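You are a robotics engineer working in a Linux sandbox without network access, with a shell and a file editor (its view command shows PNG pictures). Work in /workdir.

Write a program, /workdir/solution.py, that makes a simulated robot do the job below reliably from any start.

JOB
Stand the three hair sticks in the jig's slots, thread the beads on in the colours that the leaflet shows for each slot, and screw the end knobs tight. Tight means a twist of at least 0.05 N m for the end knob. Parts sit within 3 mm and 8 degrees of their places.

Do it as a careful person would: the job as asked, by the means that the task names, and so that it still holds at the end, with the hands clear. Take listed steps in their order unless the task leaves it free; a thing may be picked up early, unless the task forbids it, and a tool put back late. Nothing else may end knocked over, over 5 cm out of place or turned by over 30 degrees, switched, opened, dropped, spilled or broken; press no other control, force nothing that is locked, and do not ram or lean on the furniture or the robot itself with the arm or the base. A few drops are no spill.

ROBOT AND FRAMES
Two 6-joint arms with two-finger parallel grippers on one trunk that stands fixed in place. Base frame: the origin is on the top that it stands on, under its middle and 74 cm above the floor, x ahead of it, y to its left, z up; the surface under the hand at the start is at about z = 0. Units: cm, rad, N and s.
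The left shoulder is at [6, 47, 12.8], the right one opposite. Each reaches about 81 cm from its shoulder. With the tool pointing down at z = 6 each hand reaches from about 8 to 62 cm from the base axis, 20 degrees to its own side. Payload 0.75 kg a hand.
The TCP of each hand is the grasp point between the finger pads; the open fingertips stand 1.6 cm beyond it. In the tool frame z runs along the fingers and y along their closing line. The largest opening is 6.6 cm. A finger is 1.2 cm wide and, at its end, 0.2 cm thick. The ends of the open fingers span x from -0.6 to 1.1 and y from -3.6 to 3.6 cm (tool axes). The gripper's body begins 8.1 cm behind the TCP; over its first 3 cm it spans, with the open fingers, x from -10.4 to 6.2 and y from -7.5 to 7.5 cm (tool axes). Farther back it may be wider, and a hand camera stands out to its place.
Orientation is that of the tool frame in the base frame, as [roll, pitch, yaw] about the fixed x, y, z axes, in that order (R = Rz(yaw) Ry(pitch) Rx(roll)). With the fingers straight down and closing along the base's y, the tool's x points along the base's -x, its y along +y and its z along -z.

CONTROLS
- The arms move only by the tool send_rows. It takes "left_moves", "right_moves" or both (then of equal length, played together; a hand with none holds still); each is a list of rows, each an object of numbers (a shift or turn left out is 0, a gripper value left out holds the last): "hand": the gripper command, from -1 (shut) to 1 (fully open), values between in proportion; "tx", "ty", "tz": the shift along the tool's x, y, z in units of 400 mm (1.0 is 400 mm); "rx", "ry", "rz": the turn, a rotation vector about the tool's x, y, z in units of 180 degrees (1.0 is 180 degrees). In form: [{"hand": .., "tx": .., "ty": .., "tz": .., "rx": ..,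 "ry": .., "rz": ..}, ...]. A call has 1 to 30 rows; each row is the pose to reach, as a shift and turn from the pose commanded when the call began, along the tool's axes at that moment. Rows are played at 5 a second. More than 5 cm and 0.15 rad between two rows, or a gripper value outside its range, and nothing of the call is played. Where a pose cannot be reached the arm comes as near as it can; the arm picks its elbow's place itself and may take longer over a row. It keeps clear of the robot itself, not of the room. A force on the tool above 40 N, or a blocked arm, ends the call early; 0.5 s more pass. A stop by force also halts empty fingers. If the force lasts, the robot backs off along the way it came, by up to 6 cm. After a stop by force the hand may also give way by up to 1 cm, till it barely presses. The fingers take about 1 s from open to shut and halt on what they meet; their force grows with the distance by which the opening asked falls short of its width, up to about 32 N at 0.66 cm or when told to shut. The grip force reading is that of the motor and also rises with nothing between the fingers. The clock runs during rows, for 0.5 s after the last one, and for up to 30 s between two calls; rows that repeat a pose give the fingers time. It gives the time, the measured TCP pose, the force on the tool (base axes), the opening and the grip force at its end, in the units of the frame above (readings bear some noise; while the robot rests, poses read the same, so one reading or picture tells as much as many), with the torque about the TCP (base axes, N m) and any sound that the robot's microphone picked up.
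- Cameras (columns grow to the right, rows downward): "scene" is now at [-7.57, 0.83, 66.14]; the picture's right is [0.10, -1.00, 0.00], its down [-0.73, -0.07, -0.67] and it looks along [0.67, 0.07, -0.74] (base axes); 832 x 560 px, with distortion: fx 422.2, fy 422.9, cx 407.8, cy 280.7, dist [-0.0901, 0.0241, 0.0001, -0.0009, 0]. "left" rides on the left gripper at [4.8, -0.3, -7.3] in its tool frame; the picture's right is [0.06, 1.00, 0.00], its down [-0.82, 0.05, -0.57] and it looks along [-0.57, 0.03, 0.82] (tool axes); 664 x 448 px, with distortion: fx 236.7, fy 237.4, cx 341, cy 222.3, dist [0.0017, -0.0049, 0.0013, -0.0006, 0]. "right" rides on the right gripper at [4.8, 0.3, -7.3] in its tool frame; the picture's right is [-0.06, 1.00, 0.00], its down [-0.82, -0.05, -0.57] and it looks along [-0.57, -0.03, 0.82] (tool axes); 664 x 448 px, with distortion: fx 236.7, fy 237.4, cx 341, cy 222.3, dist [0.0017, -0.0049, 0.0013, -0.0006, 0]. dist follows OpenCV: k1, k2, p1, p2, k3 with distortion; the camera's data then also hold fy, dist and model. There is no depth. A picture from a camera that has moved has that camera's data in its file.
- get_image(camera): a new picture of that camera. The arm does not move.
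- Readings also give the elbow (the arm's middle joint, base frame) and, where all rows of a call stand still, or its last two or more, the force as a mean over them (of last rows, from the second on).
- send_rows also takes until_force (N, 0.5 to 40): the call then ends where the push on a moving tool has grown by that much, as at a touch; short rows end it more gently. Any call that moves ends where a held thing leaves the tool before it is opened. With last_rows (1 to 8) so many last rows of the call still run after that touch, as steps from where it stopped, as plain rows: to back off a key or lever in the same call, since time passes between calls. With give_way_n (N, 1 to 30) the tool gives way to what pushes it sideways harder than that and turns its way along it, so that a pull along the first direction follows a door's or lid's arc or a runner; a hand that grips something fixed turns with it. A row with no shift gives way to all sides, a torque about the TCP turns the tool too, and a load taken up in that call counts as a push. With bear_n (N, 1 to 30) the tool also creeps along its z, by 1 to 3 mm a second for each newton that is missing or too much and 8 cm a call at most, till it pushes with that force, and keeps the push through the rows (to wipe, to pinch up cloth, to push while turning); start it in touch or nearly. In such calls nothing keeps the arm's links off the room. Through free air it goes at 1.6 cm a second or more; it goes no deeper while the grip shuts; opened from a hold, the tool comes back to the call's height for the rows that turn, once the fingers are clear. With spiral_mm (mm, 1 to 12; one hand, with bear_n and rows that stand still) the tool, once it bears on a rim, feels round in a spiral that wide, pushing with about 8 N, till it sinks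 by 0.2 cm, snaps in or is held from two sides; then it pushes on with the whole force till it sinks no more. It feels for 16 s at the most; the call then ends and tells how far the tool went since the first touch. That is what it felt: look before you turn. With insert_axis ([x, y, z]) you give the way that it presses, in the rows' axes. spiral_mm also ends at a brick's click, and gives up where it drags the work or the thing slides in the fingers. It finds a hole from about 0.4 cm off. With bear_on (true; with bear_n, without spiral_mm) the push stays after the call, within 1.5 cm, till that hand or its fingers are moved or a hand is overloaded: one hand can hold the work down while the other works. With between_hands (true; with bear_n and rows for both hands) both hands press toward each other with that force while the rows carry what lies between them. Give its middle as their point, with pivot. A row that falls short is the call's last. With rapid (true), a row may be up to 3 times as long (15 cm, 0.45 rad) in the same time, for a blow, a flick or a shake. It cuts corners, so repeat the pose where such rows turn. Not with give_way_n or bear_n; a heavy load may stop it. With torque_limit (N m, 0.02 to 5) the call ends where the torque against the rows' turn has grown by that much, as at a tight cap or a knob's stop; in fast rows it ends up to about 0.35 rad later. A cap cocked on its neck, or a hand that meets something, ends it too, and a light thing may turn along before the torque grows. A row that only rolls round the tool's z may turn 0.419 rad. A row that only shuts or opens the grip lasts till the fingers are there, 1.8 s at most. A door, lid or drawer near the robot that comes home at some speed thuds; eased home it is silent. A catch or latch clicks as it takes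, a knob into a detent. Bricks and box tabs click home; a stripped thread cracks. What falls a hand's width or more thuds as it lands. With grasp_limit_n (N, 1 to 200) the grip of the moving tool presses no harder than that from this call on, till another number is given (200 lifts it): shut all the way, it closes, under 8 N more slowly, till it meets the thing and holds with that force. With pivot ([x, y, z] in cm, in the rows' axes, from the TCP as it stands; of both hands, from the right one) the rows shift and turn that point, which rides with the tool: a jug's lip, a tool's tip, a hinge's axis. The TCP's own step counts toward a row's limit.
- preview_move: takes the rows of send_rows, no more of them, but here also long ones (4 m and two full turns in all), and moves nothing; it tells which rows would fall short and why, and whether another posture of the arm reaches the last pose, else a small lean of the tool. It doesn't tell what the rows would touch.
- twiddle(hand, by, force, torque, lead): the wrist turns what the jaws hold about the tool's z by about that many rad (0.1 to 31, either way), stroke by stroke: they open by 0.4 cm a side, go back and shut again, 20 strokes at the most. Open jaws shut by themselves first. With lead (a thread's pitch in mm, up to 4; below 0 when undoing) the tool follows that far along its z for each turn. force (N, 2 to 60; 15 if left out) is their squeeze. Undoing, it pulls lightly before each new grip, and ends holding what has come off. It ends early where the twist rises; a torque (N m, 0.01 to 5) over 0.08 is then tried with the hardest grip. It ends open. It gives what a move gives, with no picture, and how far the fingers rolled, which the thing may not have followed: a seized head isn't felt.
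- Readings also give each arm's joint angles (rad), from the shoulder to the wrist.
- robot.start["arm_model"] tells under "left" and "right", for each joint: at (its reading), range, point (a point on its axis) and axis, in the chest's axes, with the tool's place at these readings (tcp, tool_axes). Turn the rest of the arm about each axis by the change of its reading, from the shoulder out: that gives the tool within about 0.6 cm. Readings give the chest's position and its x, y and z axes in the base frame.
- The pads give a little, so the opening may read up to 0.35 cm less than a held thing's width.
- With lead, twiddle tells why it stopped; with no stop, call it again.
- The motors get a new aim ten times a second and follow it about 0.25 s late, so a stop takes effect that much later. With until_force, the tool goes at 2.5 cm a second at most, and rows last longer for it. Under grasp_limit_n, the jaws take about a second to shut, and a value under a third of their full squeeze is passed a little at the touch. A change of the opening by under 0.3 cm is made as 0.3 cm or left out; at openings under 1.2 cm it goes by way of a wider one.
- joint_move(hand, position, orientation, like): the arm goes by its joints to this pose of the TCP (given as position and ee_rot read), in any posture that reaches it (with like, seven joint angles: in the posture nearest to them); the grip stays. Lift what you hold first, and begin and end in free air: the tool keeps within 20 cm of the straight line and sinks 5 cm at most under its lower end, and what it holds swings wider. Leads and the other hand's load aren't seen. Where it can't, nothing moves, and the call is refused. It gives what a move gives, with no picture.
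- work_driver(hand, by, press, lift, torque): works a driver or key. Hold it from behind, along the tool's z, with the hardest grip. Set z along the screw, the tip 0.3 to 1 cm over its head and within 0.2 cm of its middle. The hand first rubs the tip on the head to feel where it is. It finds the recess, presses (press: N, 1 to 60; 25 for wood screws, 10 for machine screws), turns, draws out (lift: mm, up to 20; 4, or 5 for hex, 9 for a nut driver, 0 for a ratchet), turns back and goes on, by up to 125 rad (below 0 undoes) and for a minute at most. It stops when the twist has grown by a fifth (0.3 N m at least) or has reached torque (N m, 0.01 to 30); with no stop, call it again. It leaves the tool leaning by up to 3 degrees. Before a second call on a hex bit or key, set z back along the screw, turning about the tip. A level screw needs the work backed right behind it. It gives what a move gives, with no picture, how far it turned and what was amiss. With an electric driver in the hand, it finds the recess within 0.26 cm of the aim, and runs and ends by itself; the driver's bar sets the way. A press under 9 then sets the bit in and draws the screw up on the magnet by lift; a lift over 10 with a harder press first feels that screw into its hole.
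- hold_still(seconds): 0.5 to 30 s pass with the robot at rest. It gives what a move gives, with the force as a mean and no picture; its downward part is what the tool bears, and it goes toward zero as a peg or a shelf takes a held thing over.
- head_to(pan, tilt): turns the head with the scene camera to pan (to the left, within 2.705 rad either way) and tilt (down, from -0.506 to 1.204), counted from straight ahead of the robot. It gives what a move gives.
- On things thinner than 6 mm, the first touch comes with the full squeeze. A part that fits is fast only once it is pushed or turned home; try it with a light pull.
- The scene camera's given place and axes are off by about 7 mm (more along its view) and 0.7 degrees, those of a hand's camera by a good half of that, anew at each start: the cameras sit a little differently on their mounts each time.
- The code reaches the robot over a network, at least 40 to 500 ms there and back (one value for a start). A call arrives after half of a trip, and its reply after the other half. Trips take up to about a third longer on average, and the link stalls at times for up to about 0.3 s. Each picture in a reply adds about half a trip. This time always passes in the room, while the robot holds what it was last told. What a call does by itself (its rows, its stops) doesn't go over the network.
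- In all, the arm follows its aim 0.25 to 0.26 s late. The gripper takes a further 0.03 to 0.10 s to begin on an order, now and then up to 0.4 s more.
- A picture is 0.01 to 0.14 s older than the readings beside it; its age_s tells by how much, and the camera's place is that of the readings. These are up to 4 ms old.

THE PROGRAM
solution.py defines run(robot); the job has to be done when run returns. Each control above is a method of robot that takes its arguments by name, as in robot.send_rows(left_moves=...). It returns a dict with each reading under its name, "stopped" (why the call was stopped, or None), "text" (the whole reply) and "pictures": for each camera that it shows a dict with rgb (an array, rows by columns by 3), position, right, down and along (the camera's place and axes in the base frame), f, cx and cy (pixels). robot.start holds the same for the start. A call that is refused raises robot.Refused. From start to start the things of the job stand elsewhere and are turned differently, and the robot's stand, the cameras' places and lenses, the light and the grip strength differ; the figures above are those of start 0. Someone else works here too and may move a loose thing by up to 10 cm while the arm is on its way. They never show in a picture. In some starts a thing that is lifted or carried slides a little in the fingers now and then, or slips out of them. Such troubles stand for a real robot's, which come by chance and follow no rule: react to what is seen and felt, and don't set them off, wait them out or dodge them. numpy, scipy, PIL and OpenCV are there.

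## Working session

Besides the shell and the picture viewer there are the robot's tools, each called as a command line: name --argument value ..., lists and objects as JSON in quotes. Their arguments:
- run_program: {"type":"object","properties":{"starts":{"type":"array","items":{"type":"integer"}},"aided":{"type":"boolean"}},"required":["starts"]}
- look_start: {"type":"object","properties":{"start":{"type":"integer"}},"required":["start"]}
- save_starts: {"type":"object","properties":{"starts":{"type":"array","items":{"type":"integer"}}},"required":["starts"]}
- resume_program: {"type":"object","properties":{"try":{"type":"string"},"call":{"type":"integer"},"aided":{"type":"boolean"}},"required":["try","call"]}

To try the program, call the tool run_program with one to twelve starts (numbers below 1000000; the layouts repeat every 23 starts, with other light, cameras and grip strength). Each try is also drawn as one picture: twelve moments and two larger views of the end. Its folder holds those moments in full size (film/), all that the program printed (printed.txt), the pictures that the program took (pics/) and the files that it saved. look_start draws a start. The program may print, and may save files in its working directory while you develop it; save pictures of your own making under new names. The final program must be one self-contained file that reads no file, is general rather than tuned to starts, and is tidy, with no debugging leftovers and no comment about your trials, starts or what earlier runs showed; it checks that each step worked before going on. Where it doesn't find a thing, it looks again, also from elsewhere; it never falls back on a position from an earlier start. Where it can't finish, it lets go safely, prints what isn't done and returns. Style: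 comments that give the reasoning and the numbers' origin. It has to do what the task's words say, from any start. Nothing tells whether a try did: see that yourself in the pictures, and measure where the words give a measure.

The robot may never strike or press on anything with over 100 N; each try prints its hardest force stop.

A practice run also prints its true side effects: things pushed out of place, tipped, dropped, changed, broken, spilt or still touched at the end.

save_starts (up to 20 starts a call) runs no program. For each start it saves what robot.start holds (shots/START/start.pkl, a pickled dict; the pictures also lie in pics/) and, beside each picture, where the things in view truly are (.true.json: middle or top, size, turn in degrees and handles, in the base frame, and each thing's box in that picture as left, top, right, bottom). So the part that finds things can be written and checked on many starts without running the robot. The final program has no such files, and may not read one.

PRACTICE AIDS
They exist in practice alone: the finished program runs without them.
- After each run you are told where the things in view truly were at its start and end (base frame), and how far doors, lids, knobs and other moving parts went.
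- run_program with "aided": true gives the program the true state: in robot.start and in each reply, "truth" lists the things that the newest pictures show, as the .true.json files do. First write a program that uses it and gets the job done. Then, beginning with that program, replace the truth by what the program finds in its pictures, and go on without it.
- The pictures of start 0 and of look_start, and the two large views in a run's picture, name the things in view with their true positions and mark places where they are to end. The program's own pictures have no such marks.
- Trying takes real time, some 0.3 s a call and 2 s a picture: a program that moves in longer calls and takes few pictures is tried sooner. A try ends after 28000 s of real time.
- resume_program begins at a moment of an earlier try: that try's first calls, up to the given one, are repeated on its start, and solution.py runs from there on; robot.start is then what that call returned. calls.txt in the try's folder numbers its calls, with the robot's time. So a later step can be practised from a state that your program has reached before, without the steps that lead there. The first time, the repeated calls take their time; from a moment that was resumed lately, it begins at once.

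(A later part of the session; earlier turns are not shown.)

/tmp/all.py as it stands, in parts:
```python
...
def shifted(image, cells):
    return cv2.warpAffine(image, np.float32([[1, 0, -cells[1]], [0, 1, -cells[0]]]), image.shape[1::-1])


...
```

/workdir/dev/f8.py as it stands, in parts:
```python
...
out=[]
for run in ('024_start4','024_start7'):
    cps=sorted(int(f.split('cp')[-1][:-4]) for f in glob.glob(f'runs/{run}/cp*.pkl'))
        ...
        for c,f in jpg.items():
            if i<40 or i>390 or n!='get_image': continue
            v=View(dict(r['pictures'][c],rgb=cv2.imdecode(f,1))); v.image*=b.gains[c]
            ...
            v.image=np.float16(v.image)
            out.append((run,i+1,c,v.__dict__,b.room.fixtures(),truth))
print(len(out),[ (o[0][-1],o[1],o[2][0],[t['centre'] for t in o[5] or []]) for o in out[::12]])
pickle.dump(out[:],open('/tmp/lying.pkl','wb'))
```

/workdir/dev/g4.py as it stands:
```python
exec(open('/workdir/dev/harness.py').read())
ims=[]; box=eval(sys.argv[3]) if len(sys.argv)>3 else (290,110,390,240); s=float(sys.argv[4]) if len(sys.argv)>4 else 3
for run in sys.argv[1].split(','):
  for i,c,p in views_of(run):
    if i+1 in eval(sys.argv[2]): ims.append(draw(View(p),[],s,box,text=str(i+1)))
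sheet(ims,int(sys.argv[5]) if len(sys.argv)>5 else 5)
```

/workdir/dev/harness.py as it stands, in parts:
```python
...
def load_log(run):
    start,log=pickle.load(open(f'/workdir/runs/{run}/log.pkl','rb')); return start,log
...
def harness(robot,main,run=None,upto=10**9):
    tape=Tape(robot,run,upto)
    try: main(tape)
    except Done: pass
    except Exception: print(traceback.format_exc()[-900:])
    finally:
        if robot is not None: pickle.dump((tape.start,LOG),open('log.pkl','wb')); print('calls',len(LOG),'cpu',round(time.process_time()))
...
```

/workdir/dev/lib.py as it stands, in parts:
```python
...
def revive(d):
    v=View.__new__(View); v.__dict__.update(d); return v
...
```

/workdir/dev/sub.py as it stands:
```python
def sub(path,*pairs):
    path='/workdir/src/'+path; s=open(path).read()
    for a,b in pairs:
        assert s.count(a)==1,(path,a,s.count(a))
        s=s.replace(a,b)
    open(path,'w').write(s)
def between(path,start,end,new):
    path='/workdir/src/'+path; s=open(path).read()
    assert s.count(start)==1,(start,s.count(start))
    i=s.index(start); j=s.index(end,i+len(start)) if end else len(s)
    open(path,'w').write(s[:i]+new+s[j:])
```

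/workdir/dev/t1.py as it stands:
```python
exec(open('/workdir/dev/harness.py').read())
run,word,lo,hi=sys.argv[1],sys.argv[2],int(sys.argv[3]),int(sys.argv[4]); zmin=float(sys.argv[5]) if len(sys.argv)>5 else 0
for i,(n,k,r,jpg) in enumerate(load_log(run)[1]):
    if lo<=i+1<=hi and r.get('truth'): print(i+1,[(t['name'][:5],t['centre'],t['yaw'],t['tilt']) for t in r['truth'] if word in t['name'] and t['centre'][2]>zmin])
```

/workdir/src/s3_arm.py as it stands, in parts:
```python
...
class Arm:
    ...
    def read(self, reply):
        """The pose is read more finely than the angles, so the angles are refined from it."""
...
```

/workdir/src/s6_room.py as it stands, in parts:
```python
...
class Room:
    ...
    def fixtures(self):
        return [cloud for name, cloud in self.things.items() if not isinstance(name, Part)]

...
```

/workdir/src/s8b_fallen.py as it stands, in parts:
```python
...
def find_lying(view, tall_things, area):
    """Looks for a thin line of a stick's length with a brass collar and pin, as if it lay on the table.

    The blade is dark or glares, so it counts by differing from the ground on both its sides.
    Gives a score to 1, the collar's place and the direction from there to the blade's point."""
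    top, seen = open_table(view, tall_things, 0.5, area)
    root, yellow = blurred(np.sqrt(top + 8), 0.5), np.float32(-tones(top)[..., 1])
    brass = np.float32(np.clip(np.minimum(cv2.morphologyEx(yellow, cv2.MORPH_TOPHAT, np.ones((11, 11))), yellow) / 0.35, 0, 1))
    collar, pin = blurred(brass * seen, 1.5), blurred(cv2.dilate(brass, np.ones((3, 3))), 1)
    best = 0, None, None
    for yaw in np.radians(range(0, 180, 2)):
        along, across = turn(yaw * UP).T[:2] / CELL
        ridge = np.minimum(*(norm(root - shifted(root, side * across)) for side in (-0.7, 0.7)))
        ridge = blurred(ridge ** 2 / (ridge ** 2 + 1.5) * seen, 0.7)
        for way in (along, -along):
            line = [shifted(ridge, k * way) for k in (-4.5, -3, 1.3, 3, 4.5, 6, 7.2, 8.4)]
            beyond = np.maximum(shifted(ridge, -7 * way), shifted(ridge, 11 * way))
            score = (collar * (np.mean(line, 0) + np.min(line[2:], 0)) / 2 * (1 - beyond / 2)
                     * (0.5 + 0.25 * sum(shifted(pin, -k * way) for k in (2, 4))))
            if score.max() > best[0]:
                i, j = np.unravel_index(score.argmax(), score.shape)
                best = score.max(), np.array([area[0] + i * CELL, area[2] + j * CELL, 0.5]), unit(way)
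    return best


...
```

run_program --starts '[0,5,6,7,10,11]' --aided true

```text
start 0: the program ran to its end; ended at 788 s after 472 calls; force stops 0; side effects: none; picture: runs/027_start0/film.png
truly, at the start (base frame, cm): hair stick middle [29.3, 40.2, 8.6], turned -66.0 degrees; green bead middle [36.2, 2.2, 0.6], turned 155.0 degrees; white bead middle [45.8, 31.3, 0.6], turned -161.0 degrees; pink bead middle [44.6, -0.5, 0.6], turned -46.0 degrees; white bead middle [45.9, 35.8, 0.6], turned 124.0 degrees; hair stick middle [33.8, 40.5, 8.6], turned -131.0 degrees; blue bead middle [25.3, 8.1, 0.6], turned -64.0 degrees; yellow bead middle [39.9, -8.3, 0.6], turned -71.0 degrees; blue bead middle [32.2, 32.1, 0.6], turned 19.0 degrees; white bead middle [48.4, -10.3, 0.6], turned -110.0 degrees; hair stick middle [38.8, 40.6, 8.6], turned -21.0 degrees; pink bead middle [44.8, 40.0, 0.6], turned 142.0 degrees; green bead middle [40.5, 14.0, 0.6], turned -53.0 degrees; yellow bead middle [41.8, 9.2, 0.6], turned 57.0 degrees; pink bead middle [28.4, -2.7, 0.6], turned -164.0 degrees; end knob middle [31.8, -1.7, 0.7], turned -160.0 degrees
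truly, at the end (base frame, cm): hair stick middle [33.0, 11.1, 9.0], turned -92.0 degrees; green bead middle [36.2, 2.2, 0.6], turned 155.0 degrees; white bead middle [45.8, 31.3, 0.6], turned -161.0 degrees; pink bead middle [44.6, -0.5, 0.6], turned -46.0 degrees; white bead middle [45.9, 35.8, 0.6], turned 124.0 degrees; hair stick middle [33.0, 16.9, 9.0], turned -93.0 degrees; blue bead middle [25.3, 8.1, 0.6], turned -64.0 degrees; yellow bead middle [39.9, -8.3, 0.6], turned -71.0 degrees; blue bead middle [32.2, 32.1, 0.6], turned 19.0 degrees; white bead middle [48.4, -10.3, 0.6], turned -110.0 degrees; hair stick middle [36.9, 42.4, 4.5], turned 174.0 degrees; pink bead middle [44.8, 40.0, 0.6], turned 142.0 degrees; green bead middle [40.5, 14.0, 0.6], turned -53.0 degrees; yellow bead middle [41.8, 9.2, 0.6], turned 57.0 degrees; pink bead middle [28.4, -2.7, 0.6], turned -164.0 degrees; end knob middle [31.8, -1.7, 0.7], turned -160.0 degrees
While trying to stand a stick in slot 1: stopped in row 7 (left hand): the held thing left the tool.
While trying to stand a stick in slot 1: the stick did not stay in the rack.
While trying to stand a stick in slot 1: no stick is where it should be.
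While trying to stand a stick in slot 1: the fallen stick is out of reach.
While trying to stand a stick in slot 1: the fallen stick is out of reach.
While trying to stand a stick in slot 1: the fallen stick is out of reach.
While trying to stand a stick in slot 1: the fallen stick is out of reach.
Not done: stand a stick in slot 1; thread bead 1 in slot 1; thread bead 1 in slot 2; thread bead 1 in slot 3; thread bead 2 in slot 1; thread bead 2 in slot 2; thread bead 2 in slot 3; thread bead 3 in slot 1; thread bead 3 in slot 2; thread bead 3 in slot 3; thread bead 4 in slot 1; thread bead 4 in slot 2; thread bead 4 in slot 3; screw the knob tight in slot 1; screw the knob tight in slot 2; screw the knob tight in slot 3; set the stick in slot 1 upright; set the stick in slot 2 upright; set the stick in slot 3 upright
calls 472 cpu 123

start 5: the program ran to its end; ended at 1377 s after 907 calls; force stops 0; side effects: none; picture: runs/027_start5/film.png
truly, at the start (base frame, cm): hair stick middle [34.8, 40.7, 8.6], turned -60.0 degrees; green bead middle [22.9, 7.9, 0.6], turned 128.0 degrees; white bead middle [22.6, 12.7, 0.6], turned -113.0 degrees; pink bead middle [36.6, -3.3, 0.6], turned 58.0 degrees; white bead middle [49.6, 43.1, 0.6], turned 142.0 degrees; hair stick middle [39.3, 41.4, 8.6], turned -125.0 degrees; blue bead middle [43.3, 5.0, 0.6], turned -159.0 degrees; yellow bead middle [19.6, -1.4, 0.6], turned -127.0 degrees; blue bead middle [17.6, 23.4, 0.6], turned 137.0 degrees; white bead middle [28.2, 0.8, 0.6], turned -29.0 degrees; hair stick middle [44.2, 42.0, 8.6], turned -15.0 degrees; pink bead middle [43.0, 20.8, 0.6], turned -98.0 degrees; green bead middle [16.6, 9.7, 0.6], turned 22.0 degrees; yellow bead middle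 [24.7, 37.1, 0.6], turned -142.0 degrees; pink bead middle [22.1, 29.9, 0.6], turned 122.0 degrees; end knob middle [44.3, 10.4, 0.7], turned 139.0 degrees
truly, at the end (base frame, cm): hair stick middle [33.1, 11.2, 9.0], turned -90.0 degrees; green bead middle [33.1, 22.7, 12.0], turned 179.0 degrees; white bead middle [33.1, 22.7, 15.6], turned -66.0 degrees; pink bead middle [33.0, 22.7, 14.4], turned 145.0 degrees; white bead middle [32.9, 17.1, 15.6], turned 106.0 degrees; hair stick middle [33.0, 17.0, 9.0], turned -91.0 degrees; blue bead middle [32.9, 17.1, 12.0], turned -133.0 degrees; yellow bead middle [32.9, 17.1, 13.2], turned -62.0 degrees; blue bead middle [32.9, 17.1, 14.4], turned 171.0 degrees; white bead middle [33.0, 22.7, 13.2], turned 28.0 degrees; hair stick middle [33.0, 22.8, 9.0], turned -92.0 degrees; pink bead middle [33.2, 11.3, 12.0], turned -59.0 degrees; green bead middle [33.2, 11.3, 13.2], turned 92.0 degrees; yellow bead middle [33.3, 11.3, 14.4], turned -114.0 degrees; pink bead middle [33.2, 11.3, 15.6], turned -178.0 degrees; end knob middle [32.9, 17.1, 16.9], turned 180.0 degrees
The stick in slot 3 sinks back to the side of its slot.
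The job is done.
calls 907 cpu 30

start 6: the program ran to its end; ended at 1640 s after 863 calls; force stops 0; side effects: none; picture: runs/027_start6/film.png
truly, at the start (base frame, cm): hair stick middle [20.5, 38.4, 8.6], turned -50.0 degrees; green bead middle [43.8, 7.8, 0.6], turned -106.0 degrees; white bead middle [14.0, 29.3, 0.6], turned 111.0 degrees; pink bead middle [23.6, 0.2, 0.6], turned 147.0 degrees; white bead middle [36.2, 40.3, 0.6], turned -144.0 degrees; hair stick middle [24.8, 39.9, 8.6], turned -115.0 degrees; blue bead middle [44.6, 26.8, 0.6], turned -149.0 degrees; yellow bead middle [27.7, -3.6, 0.6], turned -66.0 degrees; blue bead middle [18.0, 16.6, 0.6], turned 43.0 degrees; white bead middle [34.2, 3.8, 0.6], turned 161.0 degrees; hair stick middle [29.6, 41.3, 8.6], turned -5.0 degrees; pink bead middle [24.1, 24.8, 0.6], turned 94.0 degrees; green bead middle [44.4, 19.0, 0.6], turned -133.0 degrees; yellow bead middle [25.8, 5.3, 0.6], turned -11.0 degrees; pink bead middle [20.7, 28.6, 0.6], turned 174.0 degrees; end knob middle [39.5, 2.0, 0.7], turned -74.0 degrees
truly, at the end (base frame, cm): hair stick middle [33.0, 11.2, 9.0], turned -90.0 degrees; green bead middle [32.9, 11.2, 13.2], turned -3.0 degrees; white bead middle [33.1, 17.0, 15.6], turned 166.0 degrees; pink bead middle [33.0, 11.2, 15.6], turned -116.0 degrees; white bead middle [33.0, 22.7, 13.2], turned -148.0 degrees; hair stick middle [33.0, 17.0, 9.0], turned -90.0 degrees; blue bead middle [33.1, 17.0, 12.0], turned -59.0 degrees; yellow bead middle [32.9, 11.2, 14.4], turned -10.0 degrees; blue bead middle [33.1, 17.0, 14.4], turned 119.0 degrees; white bead middle [33.1, 22.8, 15.6], turned -82.0 degrees; hair stick middle [33.0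, 22.8, 9.0], turned -90.0 degrees; pink bead middle [32.9, 11.2, 12.0], turned 53.0 degrees; green bead middle [33.1, 22.8, 12.0], turned -88.0 degrees; yellow bead middle [33.1, 17.0, 13.2], turned 95.0 degrees; pink bead middle [33.1, 22.7, 14.4], turned -149.0 degrees; end knob middle [33.1, 22.8, 16.9], turned -23.0 degrees
The job is done.
calls 863 cpu 26

start 7: the program ran to its end; ended at 1571 s after 901 calls; force stops 0; side effects: none; picture: runs/027_start7/film.png
truly, at the start (base frame, cm): hair stick middle [30.0, 47.0, 8.6], turned -73.0 degrees; green bead middle [40.9, 22.6, 0.6], turned 91.0 degrees; white bead middle [22.0, 38.8, 0.6], turned 55.0 degrees; pink bead middle [23.8, 8.6, 0.6], turned -112.0 degrees; white bead middle [22.4, 15.7, 0.6], turned -63.0 degrees; hair stick middle [34.6, 46.7, 8.6], turned -138.0 degrees; blue bead middle [21.3, 21.8, 0.6], turned 173.0 degrees; yellow bead middle [14.0, 5.8, 0.6], turned 133.0 degrees; blue bead middle [40.9, 9.9, 0.6], turned 145.0 degrees; white bead middle [43.3, 3.8, 0.6], turned -92.0 degrees; hair stick middle [39.4, 46.1, 8.6], turned -28.0 degrees; pink bead middle [47.4, 47.9, 0.6], turned 123.0 degrees; green bead middle [20.1, 31.7, 0.6], turned -44.0 degrees; yellow bead middle [44.7, 10.6, 0.6], turned 103.0 degrees; pink bead middle [12.4, 11.2, 0.6], turned -15.0 degrees; end knob middle [45.7, 15.0, 0.7], turned -102.0 degrees
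truly, at the end (base frame, cm): hair stick middle [33.0, 16.2, 9.0], turned -90.0 degrees; green bead middle [32.9, 27.9, 12.0], turned 101.0 degrees; white bead middle [32.8, 22.0, 15.6], turned -114.0 degrees; pink bead middle [33.0, 16.1, 12.0], turned -57.0 degrees; white bead middle [32.9, 27.9, 15.6], turned 102.0 degrees; hair stick middle [32.9, 22.0, 9.0], turned -91.0 degrees; blue bead middle [32.8, 21.9, 14.4], turned -112.0 degrees; yellow bead middle [32.9, 16.1, 14.4], turned 143.0 degrees; blue bead middle [32.9, 21.9, 12.0], turned 118.0 degrees; white bead middle [32.9, 27.9, 13.2], turned 172.0 degrees; hair stick middle [32.9, 27.9, 9.0], turned -88.0 degrees; pink bead middle [32.8, 27.9, 14.4], turned 161.0 degrees; green bead middle [32.9, 16.1, 13.2], turned -2.0 degrees; yellow bead middle [32.9, 21.9, 13.2], turned 171.0 degrees; pink bead middle [32.9, 16.1, 15.6], turned 53.0 degrees; end knob middle [32.9, 27.9, 16.9], turned -16.0 degrees
While trying to thread bead 4 in slot 2: stopped in row 8 (left hand): the held thing left the tool.
The stick in slot 1 sinks back to the side of its slot.
The job is done.
calls 901 cpu 27

start 10: the program ran to its end; ended at 1479 s after 955 calls; force stops 0; side effects: none; picture: runs/027_start10/film.png
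truly, at the start (base frame, cm): hair stick middle [31.8, 38.9, 8.6], turned -73.0 degrees; green bead middle [19.3, 10.7, 0.6], turned -105.0 degrees; white bead middle [24.3, 32.6, 0.6], turned 6.0 degrees; pink bead middle [23.8, 10.0, 0.6], turned 124.0 degrees; white bead middle [20.8, 22.1, 0.6], turned -109.0 degrees; hair stick middle [36.4, 38.6, 8.6], turned -138.0 degrees; blue bead middle [22.2, 3.4, 0.6], turned -52.0 degrees; yellow bead middle [28.2, -3.4, 0.6], turned -15.0 degrees; blue bead middle [35.7, 30.7, 0.6], turned 50.0 degrees; white bead middle [35.2, -1.7, 0.6], turned 126.0 degrees; hair stick middle [41.2, 38.0, 8.6], turned -28.0 degrees; pink bead middle [13.4, 21.7, 0.6], turned 161.0 degrees; green bead middle [26.0, 3.9, 0.6], turned 75.0 degrees; yellow bead middle [19.5, 36.3, 0.6], turned 124.0 degrees; pink bead middle [9.5, 24.8, 0.6], turned -54.0 degrees; end knob middle [37.8, 3.8, 0.7], turned -108.0 degrees
truly, at the end (base frame, cm): hair stick middle [33.0, 11.2, 9.0], turned -90.0 degrees; green bead middle [32.8, 22.8, 12.0], turned 0.0 degrees; white bead middle [33.1, 17.1, 15.6], turned 22.0 degrees; pink bead middle [33.0, 11.2, 12.0], turned 154.0 degrees; white bead middle [32.8, 22.8, 15.6], turned -54.0 degrees; hair stick middle [33.0, 17.0, 9.0], turned -91.0 degrees; blue bead middle [33.1, 17.1, 14.4], turned 3.0 degrees; yellow bead middle [33.0, 11.2, 14.4], turned 43.0 degrees; blue bead middle [33.1, 17.0, 12.0], turned -60.0 degrees; white bead middle [32.8, 22.8, 13.2], turned 154.0 degrees; hair stick middle [32.9, 22.8, 9.0], turned -89.0 degrees; pink bead middle [33.0, 11.2, 15.6], turned -130.0 degrees; green bead middle [33.0, 11.2, 13.2], turned -177.0 degrees; yellow bead middle [33.0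, 17.0, 13.2], turned 169.0 degrees; pink bead middle [32.8, 22.8, 14.4], turned 18.0 degrees; end knob middle [32.8, 22.8, 16.9], turned -60.0 degrees
While trying to thread bead 2 in slot 3: the green part is no longer in place.
The stick in slot 1 sinks back to the side of its slot.
The job is done.
calls 955 cpu 27

start 11: the program ran to its end; ended at 1502 s after 938 calls; force stops 0; side effects: none; picture: runs/027_start11/film.png
truly, at the start (base frame, cm): hair stick middle [27.4, 44.1, 8.6], turned -86.0 degrees; green bead middle [41.3, 34.3, 0.6], turned -24.0 degrees; white bead middle [30.3, 25.3, 0.6], turned 138.0 degrees; pink bead middle [25.9, 1.6, 0.6], turned 107.0 degrees; white bead middle [44.4, 30.6, 0.6], turned 99.0 degrees; hair stick middle [31.7, 42.8, 8.6], turned -151.0 degrees; blue bead middle [46.0, 13.2, 0.6], turned -71.0 degrees; yellow bead middle [23.4, -9.5, 0.6], turned 81.0 degrees; blue bead middle [20.6, 12.8, 0.6], turned 174.0 degrees; white bead middle [51.9, -7.7, 0.6], turned -173.0 degrees; hair stick middle [36.3, 41.1, 8.6], turned -41.0 degrees; pink bead middle [24.1, 20.3, 0.6], turned -46.0 degrees; green bead middle [22.9, 24.3, 0.6], turned -123.0 degrees; yellow bead middle [43.1, 48.4, 0.6], turned 161.0 degrees; pink bead middle [49.8, 26.1, 0.6], turned 166.0 degrees; end knob middle [44.2, 3.4, 0.7], turned 111.0 degrees
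truly, at the end (base frame, cm): hair stick middle [37.9, 11.2, 9.0], turned -91.0 degrees; green bead middle [37.9, 22.7, 12.0], turned 1.0 degrees; white bead middle [37.9, 22.8, 15.6], turned -76.0 degrees; pink bead middle [37.8, 22.8, 14.4], turned 165.0 degrees; white bead middle [37.9, 22.8, 13.2], turned 127.0 degrees; hair stick middle [38.0, 17.0, 9.0], turned -91.0 degrees; blue bead middle [38.0, 17.1, 14.4], turned -24.0 degrees; yellow bead middle [38.1, 17.0, 13.2], turned -137.0 degrees; blue bead middle [38.1, 17.0, 12.0], turned -89.0 degrees; white bead middle [38.0, 17.1, 15.6], turned -18.0 degrees; hair stick middle [37.9, 22.8, 9.0], turned -89.0 degrees; pink bead middle [37.8, 11.3, 15.6], turned 6.0 degrees; green bead middle [37.8, 11.3, 13.2], turned -90.0 degrees; yellow bead middle [37.9, 11.3, 14.4], turned 135.0 degrees; pink bead middle [37.9, 11.3, 12.0], turned -150.0 degrees; end knob middle [38.0, 17.0, 16.9], turned 66.0 degrees
While trying to thread bead 3 in slot 2: the bead did not slide down the pin.
The job is done.
calls 938 cpu 32
```

```bash
cd /workdir; sed -n '/slot 1/,$p' runs/027_start0/notes.txt | cut -c1-120 | grep -v " lying" | head -60; python3 dev/t1.py 027_start0 "hair stick" 170 300 | cut -c1-190 | awk '{k=$0; sub(/^[0-9]+ /,"",k); if(k!=p)print; p=k}' | sed "s/('hair ', \[33.0, 1[0-9.]*, 9.0\], -9[0-9.]*, [0-9]*), //g" | head -50
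```

```text
160| == stand a stick in slot 1 189.00 160
162| stick 0.64 60 0.49 [39.56 40.67 10.5 ] [0.02 0.04 1.  ]
165| stick 0.72 117 0.51 [39.55 40.67 10.51] [0.03 0.04 1.  ]
168| grip 1.18 32.30
196| turn 72 0.04 [0.86 0.77 0.71 0.46 0.42 0.7  0.77 0.84 0.94 0.91 0.89 0.97]
197| STOPPED send_rows stopped in row 7 (left hand): the held thing left the tool; the commanded pose is now the measure
197| TROUBLE stopped in row 7 (left hand): the held thing left the tool
200| standing 0.03 0.04
202| stick 0.11 10 0.00 [38.2  40.12 10.5 ] [-0.01 -0.01  1.  ]
207|   near 0.58 [ 8.4 18.8  0.5] [ 0.17 -0.98 -0.  ]
209|   near 0.74 [ 8.2 18.6  0.5] [ 0.21 -0.98 -0.  ]
212| stick 0.74 121 0.38 [ 8.28 18.66  0.63] [-0.19  0.98  0.06]
217| fallen grip [0 -0.30] 1.15 31.70
220| held [0.69] [ 0.2  -0.    1.31] [ 9.25 -0.01  4.8 ]
224|   hole [0. 0.] -0.60 [-0.02 -0.05  0.11]
225|   hole [0. 0.] -1.40 [-0.07 -0.15  0.71]
229|   hole [0.5 0. ] -0.60 [ 0.09 -0.03  0.12]
230|   hole [0.5 0. ] -1.40 [ 0.11 -0.07  0.72]
233|   hole [0.25 0.43] -0.60 [0.07 0.04 0.13]
234|   hole [0.25 0.43] -1.40 [0.1  0.03 0.68]
235|   hole [0.25 0.43] -2.20 [ 0.12 -0.4   1.39]
238|   hole [-0.25  0.43] -0.60 [0.09 0.12 0.27]
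239|   hole [-0.25  0.43] -1.40 [0.16 0.08 0.13]
240|   hole [-0.25  0.43] -2.20 [0.15 0.11 0.15]
241|   hole [-0.25  0.43] -3 [0.06 0.08 0.14]
245| stick 0.24 22 0.34 [37.08 40.89 10.51] [ 0.02 -0.01  1.  ]
248| stick 0.09 15 0.27 [36.45 41.06 10.52] [ 0.04 -0.01  1.  ]
248| TROUBLE the stick did not stay in the rack
251| standing 0.02 0.06
253| stick 0.18 17 0.36 [37.03 40.77 10.51] [-0.01 -0.06  1.  ]
264|   near 0.41 [39.4 -9.6  0.5] [1. 0. 0.]
266|   near 0.48 [39.8 -9.2  0.5] [ 0.99 -0.1  -0.  ]
272|   near 0.41 [49.4 28.4  0.5] [0. 1. 0.]
274|   near 0.36 [49.4 27.2  0.5] [0. 1. 0.]
278|   near 0.41 [28.  -9.4  0.5] [1. 0. 0.]
280|   near 0.41 [27.2 -9.2  0.5] [-1. -0. -0.]
301|   near 0.39 [49.4 26.8  0.5] [-0.07 -1.   -0.  ]
303|   near 0.37 [49.4 29.   0.5] [0. 1. 0.]
311|   near 0.37 [49.4 26.8  0.5] [0. 1. 0.]
313|   near 0.38 [49.4 28.8  0.5] [0. 1. 0.]
316| stick 0.00 0 0.00 [46.22 26.35  6.21] [ 0. -1. -0.]
316| TROUBLE no stick is where it should be
319| standing 0.02 0.03
321| stick 0.23 21 0.35 [37.02 40.93 10.5 ] [ 0.01 -0.    1.  ]
324| stick 0.13 21 0.27 [36.31 41.1  10.51] [ 0.   -0.01  1.  ]
335|   near 0.50 [39.2 -9.2  0.5] [ 1.   -0.07 -0.  ]
337|   near 0.41 [39.4 -9.4  0.5] [-1. -0. -0.]
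341|   near 0.34 [49.4 26.8  0.5] [0. 1. 0.]
343|   near 0.37 [49.4 26.8  0.5] [0. 1. 0.]
347|   near 0.37 [49.4 27.4  0.5] [0. 1. 0.]
349|   near 0.35 [49.4 27.2  0.5] [0. 1. 0.]
353|   near 0.45 [27.2 -9.2  0.5] [-1. -0. -0.]
355|   near 0.44 [26.8 -9.2  0.5] [-1. -0. -0.]
355| TROUBLE the fallen stick is out of reach
358| standing 0.02 0.03
360| stick 0.22 19 0.35 [36.98 40.96 10.51] [-0.03 -0.03  1.  ]
363| stick 0.10 17 0.26 [36.2  41.03 10.52] [-0.02 -0.03  1.  ]
374|   near 0.42 [39.4 -9.6  0.5] [1. 0. 0.]
376|   near 0.48 [39.6 -9.2  0.5] [ 0.99 -0.1  -0.  ]
380|   near 0.32 [49.4 27.   0.5] [0. 1. 0.]
170 [('hair ', [38.9, 40.6, 15.2], -21.0, 3)]
172 [('hair ', [4.4, 8.4, 40.7], -97.0, 53)]
173 [('hair ', [4.5, 8.2, 41.2], -180.0, 53)]
175 [('hair ', [4.6, 8.3, 41.2], -170.0, 53)]
177 [('hair ', [4.5, 8.3, 41.2], -160.0, 53)]
179 [('hair ', [4.5, 8.3, 41.2], -147.0, 53)]
180 [('hair ', [4.5, 8.3, 41.2], -147.0, 54)]
181 [('hair ', [4.4, 8.4, 41.2], -131.0, 53)]
183 [('hair ', [4.4, 8.4, 41.2], -110.0, 54)]
185 [('hair ', [4.3, 8.4, 41.2], -85.0, 53)]
187 [('hair ', [4.4, 8.3, 41.3], -62.0, 53)]
189 [('hair ', [4.3, 8.4, 41.3], -43.0, 53)]
191 [('hair ', [4.3, 8.3, 41.4], -28.0, 53)]
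193 [('hair ', [4.2, 8.3, 41.4], -17.0, 53)]
195 [('hair ', [4.2, 8.2, 41.5], -7.0, 53)]
197 [('hair ', [8.2, 16.0, 0.6], 13.0, 88)]
198 [('hair ', [8.6, 16.0, 0.6], 12.0, 87)]
218 [('hair ', [8.6, 16.0, 19.0], 12.0, 88)]
219 [('hair ', [38.9, 40.7, 17.0], 148.0, 1)]
221 [('hair ', [38.8, 40.7, 14.6], 148.0, 1)]
222 [('hair ', [38.7, 40.7, 14.2], 148.0, 1)]
223 [('hair ', [38.7, 40.7, 14.0], 148.0, 1)]
224 [('hair ', [38.7, 40.7, 12.7], 148.0, 1)]
225 [('hair ', [38.7, 40.7, 12.6], 148.0, 1)]
226 [('hair ', [38.7, 40.8, 14.3], 148.0, 1)]
227 [('hair ', [39.4, 40.9, 14.1], 148.0, 1)]
228 [('hair ', [39.3, 40.7, 14.0], 148.0, 1)]
229 [('hair ', [39.4, 40.7, 12.7], 148.0, 1)]
230 [('hair ', [39.4, 40.8, 12.6], 148.0, 1)]
231 [('hair ', [39.3, 40.8, 14.3], 148.0, 1)]
232 [('hair ', [38.9, 41.1, 13.9], 147.0, 2)]
233 [('hair ', [39.1, 41.2, 12.8], 147.0, 2)]
234 [('hair ', [39.1, 41.2, 12.6], 148.0, 2)]
235 [('hair ', [39.1, 41.0, 12.6], 149.0, 3)]
236 [('hair ', [39.0, 41.1, 14.3], 149.0, 3)]
237 [('hair ', [38.6, 41.3, 14.1], 149.0, 4)]
238 [('hair ', [38.6, 41.3, 13.0], 149.0, 4)]
239 [('hair ', [38.6, 41.3, 12.1], 149.0, 4)]
240 [('hair ', [38.7, 41.4, 11.3], 150.0, 6)]
241 [('hair ', [38.6, 41.4, 10.5], 150.0, 7)]
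242 [('hair ', [36.9, 42.4, 4.5], 174.0, 56)]
```

```bash
cd /workdir; for s in 5 7 10 11 6; do echo "# $s"; sed -n '/== set the stick in slot 1/,$p' runs/027_start$s/notes.txt | grep -E "lean|upright \[" | cut -c1-100; done
```

```text
# 5
867| lean 0 [ 0.08 -0.05  0.  ] [ 0.08 -0.04 -0.  ]
869| lean 1 [-0.02  0.08  0.  ] [-0.02  0.11 -0.01]
871| lean 2 [ 0.14  0.19 -0.  ] [ 0.12  0.18 -0.01]
879| upright [ 0.01 -0.03  0.01] 1.35
882| lean 2 [ 0.22  0.15 -0.  ] [0.22 0.16 0.  ]
887| upright [-0.   -0.02  0.  ] 1.35
890| lean 2 [0.23 0.1  0.  ] [0.23 0.07 0.01]
895| upright [ 0.03 -0.03 -0.01] 1.35
898| lean 2 [ 0.23  0.12 -0.  ] [0.23 0.11 0.  ]
904| upright [-0.01 -0.02  0.03] 1.35
# 7
846| lean 0 [-0.19  0.4  -0.  ] [-0.18  0.39 -0.02]
854| upright [-0.    0.02  0.03] 1.33
857| lean 0 [-0.05  0.29 -0.  ] [-0.04  0.29 -0.02]
864| upright [0.02 0.04 0.01] 1.33
867| lean 0 [-0.06  0.29 -0.  ] [-0.04  0.26 -0.01]
874| upright [ 0.01 -0.01 -0.01] 1.33
877| lean 0 [-0.03  0.27 -0.  ] [-0.02  0.26 -0.01]
885| upright [ 0.03  0.05 -0.02] 1.33
888| lean 1 [-0.1 -0.   0. ] [-0.07 -0.   -0.  ]
890| lean 2 [ 0.  -0.2 -0. ] [-0.   -0.19 -0.01]
896| upright [-0.03  0.01  0.01] 1.33
899| lean 2 [0.04 0.02 0.  ] [ 0.02  0.03 -0.  ]
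# 10
885| lean 0 [0.03 0.39 0.  ] [-0.    0.42 -0.  ]
891| upright [-0.01  0.02  0.01] 1.33
894| lean 0 [-0.18  0.11 -0.  ] [-0.16  0.11 -0.01]
899| upright [-0.02 -0.01 -0.06] 1.33
902| lean 0 [-0.19  0.04 -0.  ] [-0.2   0.07 -0.02]
909| upright [ 0.01 -0.02 -0.05] 1.33
912| lean 0 [0.02 0.33 0.  ] [ 0.02  0.38 -0.01]
917| upright [-0.04  0.01  0.01] 1.33
920| lean 1 [0.07 0.35 0.  ] [ 0.06  0.38 -0.  ]
929| upright [ 0.02  0.01 -0.03] 1.31
932| lean 1 [ 0.15  0.13 -0.  ] [ 0.17  0.16 -0.01]
939| upright [-0.04 -0.   -0.01] 1.33
942| lean 1 [0.05 0.09 0.  ] [ 0.07  0.09 -0.02]
944| lean 2 [-0.18  0.03 -0.  ] [-0.17  0.04 -0.01]
950| upright [-0.01  0.03 -0.02] 1.33
953| lean 2 [ 0.08  0.06 -0.  ] [ 0.08  0.09 -0.01]
# 11
913| lean 0 [0.12 0.38 0.  ] [0.09 0.37 0.  ]
920| upright [ 0.07 -0.   -0.02] 1.35
923| lean 0 [-0.06 -0.02  0.  ] [-0.09 -0.04 -0.  ]
925| lean 1 [0.15 0.03 0.  ] [ 0.14  0.06 -0.01]
927| lean 2 [-0.11  0.33 -0.  ] [-0.14  0.34 -0.  ]
933| upright [ 0.03  0.01 -0.05] 1.33
936| lean 2 [-0.05  0.1  -0.  ] [-0.06  0.08 -0.01]
# 6
839| lean 0 [-0.08  0.39  0.  ] [-0.1  0.4 -0. ]
844| upright [-0.03  0.02  0.01] 1.34
847| lean 0 [ 0.04  0.07 -0.  ] [ 0.04  0.07 -0.01]
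849| lean 1 [ 0.1   0.04 -0.  ] [ 0.08  0.04 -0.  ]
851| lean 2 [ 0.04  0.39 -0.  ] [ 0.04  0.35 -0.01]
858| upright [-0.06 -0.01 -0.01] 1.32
861| lean 2 [ 0.01  0.04 -0.  ] [-0.01  0.02 -0.01]
```

```bash
cd /workdir; grep -E "hole|fallen grip" runs/026_start[457]/notes.txt runs/024_start4/notes.txt | grep -E "grip| -3 " | cut -c6-90; grep -B3 "fallen grip \[3.14 0.58" runs/026_start[457]/notes.txt | head -0; python3 - <<'E'
import re,subprocess
for r in ('026_start4','026_start5','026_start7'):
    t=open(f'runs/{r}/notes.txt').read()
    print(r,re.findall(r'fallen grip (\[.*?\]).*\n(?:.*TROUBLE.*\n)?(\d+)\| held',t))
E
python3 dev/g4.py 027_start0 "(202,220,245)" "(0,0,664,448)" 0.8 3
```

```text
026_start4/notes.txt:95| fallen grip [3.14 0.30] 1.14 32.80
026_start4/notes.txt:135|   hole [0.95 0.  ] -3 [-0.31  0.39  0.03]
026_start4/notes.txt:231| fallen grip [0 -0.58] 1.18 32.70
026_start4/notes.txt:242|   hole [0. 0.] -3 [-0.1  -0.07 -0.17]
026_start4/notes.txt:341| fallen grip [0 0.15] 1.18 32.90
026_start4/notes.txt:355|   hole [0.5 0. ] -3 [ 0.06  0.06 -0.05]
026_start5/notes.txt:56| fallen grip [0 -0.30] 1.16 33.00
026_start5/notes.txt:65|   hole [0. 0.] -3 [0.05 0.05 0.01]
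026_start5/notes.txt:170| fallen grip [3.14 0.45] 1.16 32.80
026_start5/notes.txt:182|   hole [0. 0.] -3 [-0.02 -0.05 -0.08]
026_start7/notes.txt:77| fallen grip [3.14 0.58] 1.15 26.50
026_start7/notes.txt:87|   hole [0. 0.] -3 [0.16 0.08 0.03]
024_start4/notes.txt:257| fallen grip [3.14 0.30] 1.15 33.20
024_start4/notes.txt:266|   hole [0. 0.] -3 [0.   0.06 0.05]
026_start4 [('[3.14 0.30]', '99'), ('[0 -0.58]', '235'), ('[0 0.15]', '345')]
026_start5 [('[0 -0.30]', '59'), ('[3.14 0.45]', '174')]
026_start7 [('[3.14 0.58]', '81')]
```

View /workdir/v/a.png

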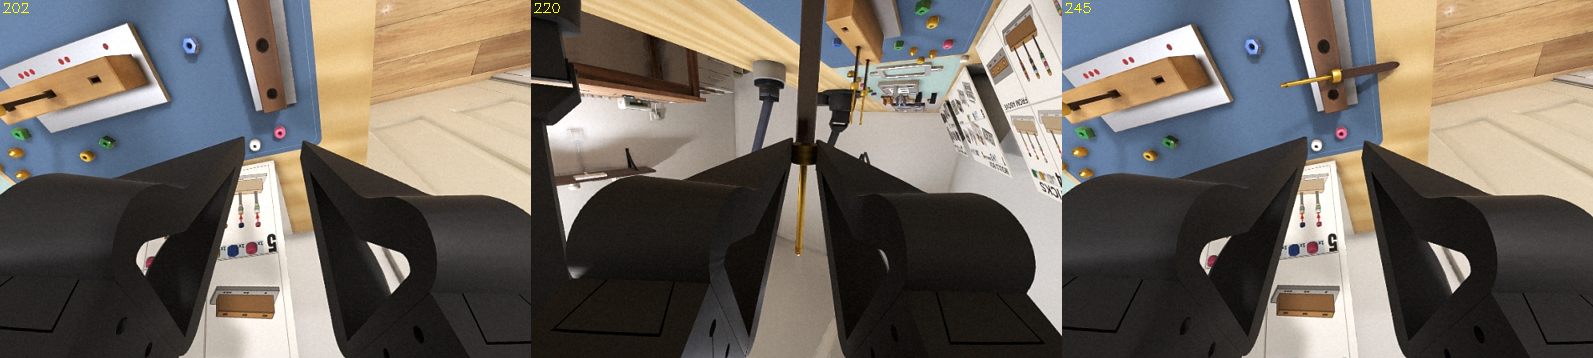

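```bash
cd /workdir; python3 dev/g4.py 026_start7 "(81,)" "(200,60,480,400)" 1.6 3; cp v/a.png v/b.png;  python3 dev/g4.py 026_start5 "(174,)" "(200,60,480,400)" 1.6 1; cp v/a.png v/c.png; python3 dev/g4.py 026_start4 "(99,)" "(200,60,480,400)" 1.6 1; python3 -c "
import cv2,numpy as np
cv2.imwrite('v/a.png',np.hstack([cv2.imread('v/'+n+'.png')[:,:448] for n in 'bca']))"; grep -E "^(81|174|99)\| held" runs/026_start[457]/notes.txt
```

```text
runs/026_start4/notes.txt:99| held [0.72] [0.27 0.   1.45] [-9.12 -0.05  3.88]
runs/026_start5/notes.txt:174| held [0.73] [ 0.36 -0.02  1.39] [-8.78 -0.04  4.62]
runs/026_start7/notes.txt:81| held [0.80] [0.47 0.   1.22] [-7.47 -0.03  6.78]
```

View /workdir/v/a.png

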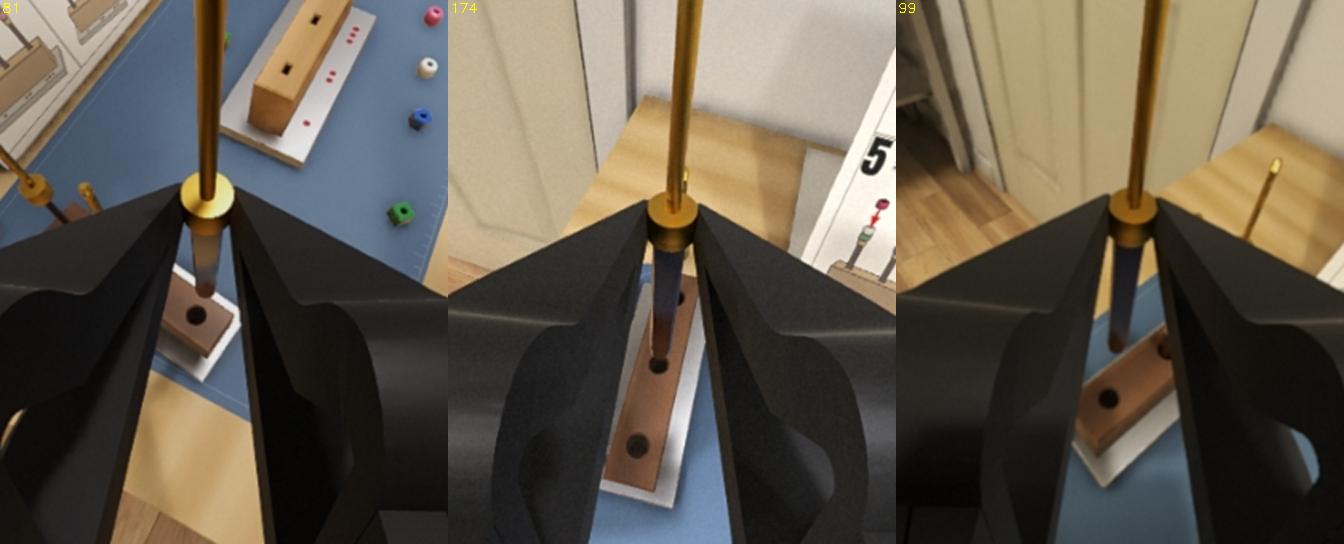

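```bash
cd /workdir; python3 - <<'E'
s=open('dev/f8.py').read()
s=s.replace("('024_start4','024_start7')","('027_start0','026_start7')").replace("cps[1]","cps[3 if '027' in run else 2]").replace("i<40 or i>390","not (250<i<300 if '027' in run else 200<i<236)").replace("b.room.fixtures()","{k:c for k,c in b.room.things.items() if not isinstance(k,Part) and k!=('racked',0 if '027' in run else 1)}").replace('lying.pkl','lying3.pkl')
open('dev/f8b.py','w').write(s)
E
python3 dev/f8b.py > /dev/null; cat > /tmp/e.py <<'E'
exec(open('dev/sub.py').read())
sub('s8b_fallen.py',('''            line = [shifted(ridge, k * way) for k in (-4.5, -3, 1.3, 3, 4.5, 6, 7.2, 8.4)]
            beyond = np.maximum(shifted(ridge, -7 * way), shifted(ridge, 11 * way))
            score = (collar * (np.mean(line, 0) + np.min(line[2:], 0)) / 2 * (1 - beyond / 2)
                     * (0.5 + 0.25 * sum(shifted(pin, -k * way) for k in (2, 4))))
''','''            line = [shifted(ridge, k * way) for k in (-4.5, -3, 8.4, 1.3, 3, 4.5, 6, 7.2)]
            beyond = (shifted(ridge, -7.5 * way) + shifted(ridge, 12 * way)) / 2
            colours = 1 + sum(shifted(pin, -k * way) - shifted(brass, (k + 0.5) * way) / 2 for k in (2, 4))
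            score = collar * (np.mean(line, 0) + np.min(line[3:], 0)) / 2 * (1 - beyond) * colours / 3
'''))
E
python3 /tmp/e.py; cat > dev/f10.py <<'E'
exec(open('/workdir/dev/harness.py').read())
for f in sys.argv[1:]:
  for run,i,c,vd,fx,truth in pickle.load(open(f'/tmp/{f}.pkl','rb')):
    v=revive(vd); v.image=np.float32(v.image); t=time.time()
    if isinstance(fx,dict): fx=[c for k,c in fx.items() if k not in ('plate','block','rack','rack foot')]
    elif 280<i<351: continue
    s,p,w=find_lying(v,fx,WORK_AREA)
    print(run[-1],i,c[0],'%.2f (%.0f,%.0f)'%(s,p[0],p[1]),end=' | ')
  print()
E
python3 dev/f10.py lying2 > /tmp/o1 & python3 dev/f10.py lying3; wait; cat /tmp/o1
python3 - <<'E'
exec(open('/workdir/dev/harness.py').read())
for run in ('027_start0','027_start7'):
    L=load_log(run)[1]
    for i,(n,k,r,j) in enumerate(L):
        if r.get('stopped') and 'left the' in r['stopped']: print(run,[(L[m][2].get('left_gripper_width'),L[m][2].get('left_grasp_force')) for m in range(i-1,i+3)], r['text'][-200:])
E
```

```text
0 253 l 0.57 (38,40) | 0 256 s 0.26 (41,45) | 0 258 s 0.25 (36,-10) | 0 260 s 0.32 (43,45) | 0 262 l 0.31 (39,-9) | 0 264 l 0.31 (39,-10) | 0 266 l 0.33 (40,-9) | 0 268 l 0.65 (37,41) | 0 270 l 0.37 (49,27) | 0 272 l 0.25 (49,28) | 0 274 l 0.27 (49,-0) | 0 276 l 0.32 (27,-9) | 0 278 l 0.26 (26,-9) | 0 280 l 0.29 (42,-10) | 0 282 l 0.41 (33,8) | 0 284 l 0.29 (28,-9) | 0 286 l 0.30 (40,38) | 0 288 l 0.21 (16,42) | 0 291 s 0.27 (41,45) | 0 293 s 0.27 (39,-9) | 0 295 s 0.30 (43,45) | 0 297 l 0.34 (39,-9) | 0 299 l 0.31 (17,42) | 7 203 s 0.54 (21,29) | 7 205 s 0.41 (21,30) | 7 207 l 0.43 (48,23) | 7 209 l 0.21 (48,40) | 7 211 l 0.26 (48,38) | 7 213 l 0.26 (16,42) | 7 215 l 0.20 (48,4) | 7 217 l 0.38 (48,8) | 7 219 l 0.33 (48,-20) | 7 221 l 0.27 (48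,-19) | 7 223 l 0.56 (20,29) | 7 225 l 0.40 (20,29) | 7 227 l 0.57 (20,29) | 7 229 l 0.21 (20,-5) | 7 231 l 0.42 (20,29) | 7 233 l 0.52 (21,30) | 7 235 l 0.54 (21,29) | 
4 46 s 0.44 (17,27) | 4 48 s 0.43 (17,26) | 4 50 s 0.47 (18,27) | 4 52 l 0.61 (18,27) | 4 54 l 0.51 (18,27) | 4 56 l 0.30 (36,-9) | 4 58 l 0.07 (42,14) | 4 60 l 0.27 (42,-9) | 4 62 l 0.43 (17,27) | 4 64 l 0.66 (17,27) | 4 66 l 0.61 (17,27) | 4 68 l 0.63 (17,27) | 4 70 l 0.27 (32,-9) | 4 72 l 0.25 (38,28) | 4 74 l 0.61 (17,27) | 4 76 l 0.63 (17,27) | 4 78 l 0.65 (17,27) | 4 353 s 0.59 (23,16) | 4 355 s 0.57 (23,16) | 4 357 s 0.63 (24,17) | 4 359 l 0.28 (36,-9) | 4 361 l 0.06 (42,14) | 4 363 l 0.27 (42,-9) | 4 365 l 0.61 (23,17) | 4 367 l 0.46 (24,16) | 4 369 l 0.52 (23,16) | 4 371 l 0.56 (24,16) | 4 373 l 0.28 (31,-9) | 4 375 l 0.13 (43,13) | 4 377 l 0.54 (23,16) | 4 379 l 0.48 (24,16) | 4 381 l 0.44 (24,16) | 4 384 s 0.58 (23,17) | 4 386 s 0.62 (23,16) | 4 388 s 0.62 (24,16) | 4 390 l 0.34 (33,-11) | 7 41 l 0.26 (49,48) | 7 43 l 0.30 (48,21) | 7 46 s 0.75 (10,33) | 7 48 l 0.60 (10,33) | 7 50 l 0.62 (10,33) | 7 53 l 0.38 (11,33) | 7 63 l 0.25 (48,-16) | 7 65 l 0.35 (48,22) | 7 68 s 0.73 (10,33) | 7 70 l 0.63 (10,33) | 7 72 l 0.61 (10,33) | 7 75 l 0.35 (11,34) | 
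027_start0 [(None, None), (0.0, 25.1), (0.0, 24.9), (2.6, 0.1)] .0, 0.0, 0.0], [0.0, 1.0, 0.0], [0.0, 0.0, 1.0]]
head pan, tilt: [0.328, 0.951]
heard: thud, thud
stopped in row 7 (left hand): the held thing left the tool; the commanded pose is now the measured one
027_start7 [(1.52, 16.1), (0.0, 20.0), (0.0, 20.1), (0.0, 19.8)] s: [[1.0, 0.0, 0.0], [0.0, 1.0, 0.0], [0.0, 0.0, 1.0]]
head pan, tilt: [0.442, 0.951]
heard: thud
stopped in row 8 (left hand): the held thing left the tool; the commanded pose is now the measured one
```

```bash
cd /workdir; sed -n 1,75p src/s8b_fallen.py; grep -n "5\.6" src/*.py
```

```text
# ---------------------------------------------------------------- a stick that has fallen

def find_lying(view, tall_things, area):
    """Looks for a thin line of a stick's length with a brass collar and pin, as if it lay on the table.

    The blade is dark or glares, so it counts by differing from the ground on both its sides.
    Gives a score to 1, the collar's place and the direction from there to the blade's point."""
    top, seen = open_table(view, tall_things, 0.5, area)
    root, yellow = blurred(np.sqrt(top + 8), 0.5), np.float32(-tones(top)[..., 1])
    brass = np.float32(np.clip(np.minimum(cv2.morphologyEx(yellow, cv2.MORPH_TOPHAT, np.ones((11, 11))), yellow) / 0.35, 0, 1))
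    collar, pin = blurred(brass * seen, 1.5), blurred(cv2.dilate(brass, np.ones((3, 3))), 1)
    best = 0, None, None
    for yaw in np.radians(range(0, 180, 2)):
        along, across = turn(yaw * UP).T[:2] / CELL
        ridge = np.minimum(*(norm(root - shifted(root, side * across)) for side in (-0.7, 0.7)))
        ridge = blurred(ridge ** 2 / (ridge ** 2 + 1.5) * seen, 0.7)
        for way in (along, -along):
            line = [shifted(ridge, k * way) for k in (-4.5, -3, 8.4, 1.3, 3, 4.5, 6, 7.2)]
            beyond = (shifted(ridge, -7.5 * way) + shifted(ridge, 12 * way)) / 2
            colours = 1 + sum(shifted(pin, -k * way) - shifted(brass, (k + 0.5) * way) / 2 for k in (2, 4))
            score = collar * (np.mean(line, 0) + np.min(line[3:], 0)) / 2 * (1 - beyond) * colours / 3
            if score.max() > best[0]:
                i, j = np.unravel_index(score.argmax(), score.shape)
                best = score.max(), np.array([area[0] + i * CELL, area[2] + j * CELL, 0.5]), unit(way)
    return best


def triangulate(eyes, collars, ways):
    """The collar is where the two rays to it meet; the stick lies in both planes through it and an eye."""
    rays = unit(collars - eyes)
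    across = np.eye(3) - rays[:, :, None] * rays[:, None]
    collar = np.linalg.solve(across.sum(0), np.einsum("nij,nj->i", across, eyes))
    way = unit(np.cross(*np.cross(rays, ways)))
    way *= np.sign(way @ ways[0])
    if collar[2] < 1.2:                     # within the rays' error of the table: it lies flat
        collar, way = collars.mean(0) + 0.08 * UP, ways.mean(0)
    return pose(swing(UP, -way), collar) @ pose(position=(0, 0, -COLLAR))


class Rescue:
    """Takes up a stick that has fallen and stands it in the rack again, whose round holes take it any way round."""

    def __init__(self, sticks):
        self.sticks, self.bench, self.arm, self.room = sticks, sticks.bench, sticks.arm, sticks.room

    def locate(self):
        """Searches for the stick, then looks at it from either side, as it may lie across something."""
        bench, arm = self.bench, self.arm
        self.room.things.pop("fallen", None)
        for view in filter(None, bench.searches()):
            score, collar, way = find_lying(view, self.room.fixtures(), WORK_AREA)
            note("lying", score, collar, way)
            sightings = []
            for side in (-4, 4) if score > 0.42 else ():
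                outward = heading(collar - arm.shoulder)
                view = bench.look_at(arm, collar + 2 * way + side * np.cross(UP, way), 26,
                                     outward + wrap(heading(way) + np.pi / 2 - outward, np.pi))
                score, *found = find_lying(view, self.room.fixtures(), around(collar, 12)) if view else (0,)
                note("  near", score, *found)
                if score > 0.35 and found[1] @ way > 0.7:
                    sightings.append((view.camera[:3, 3], *found))
            if len(sightings) == 2:
                stick = triangulate(*map(np.array, zip(*sightings)))
                self.room.things["fallen"] = apply(stick, np.arange(0, STICK_LENGTH, 0.7)[:, None] * UP)
                return stick
        raise Lost("the fallen stick was not found")

    @staticmethod
    def grasp(stick, flip, tilt):
        return fingertip_grasp(apply(stick, (0, 0, COLLAR)), 0.58, heading(stick[:, 2]) + flip, tilt)

    def gap(self, tools, without=()):
        path = [self.arm.solve(tool) for tool in tools]
src/s4_models.py:7:BLOCK = np.array([1.59, 8.18, 5.6])         # the block on it
src/s8_sticks.py:76:                                 "rack": box_points(self.rack, (7.4, 1.6, 5.6))})
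src/s8_sticks.py:77:        self.mouths = list(apply(self.rack, [(x, 0, 5.6) for x in (RACK_PITCH, 0, -RACK_PITCH)]))      # by slot
```

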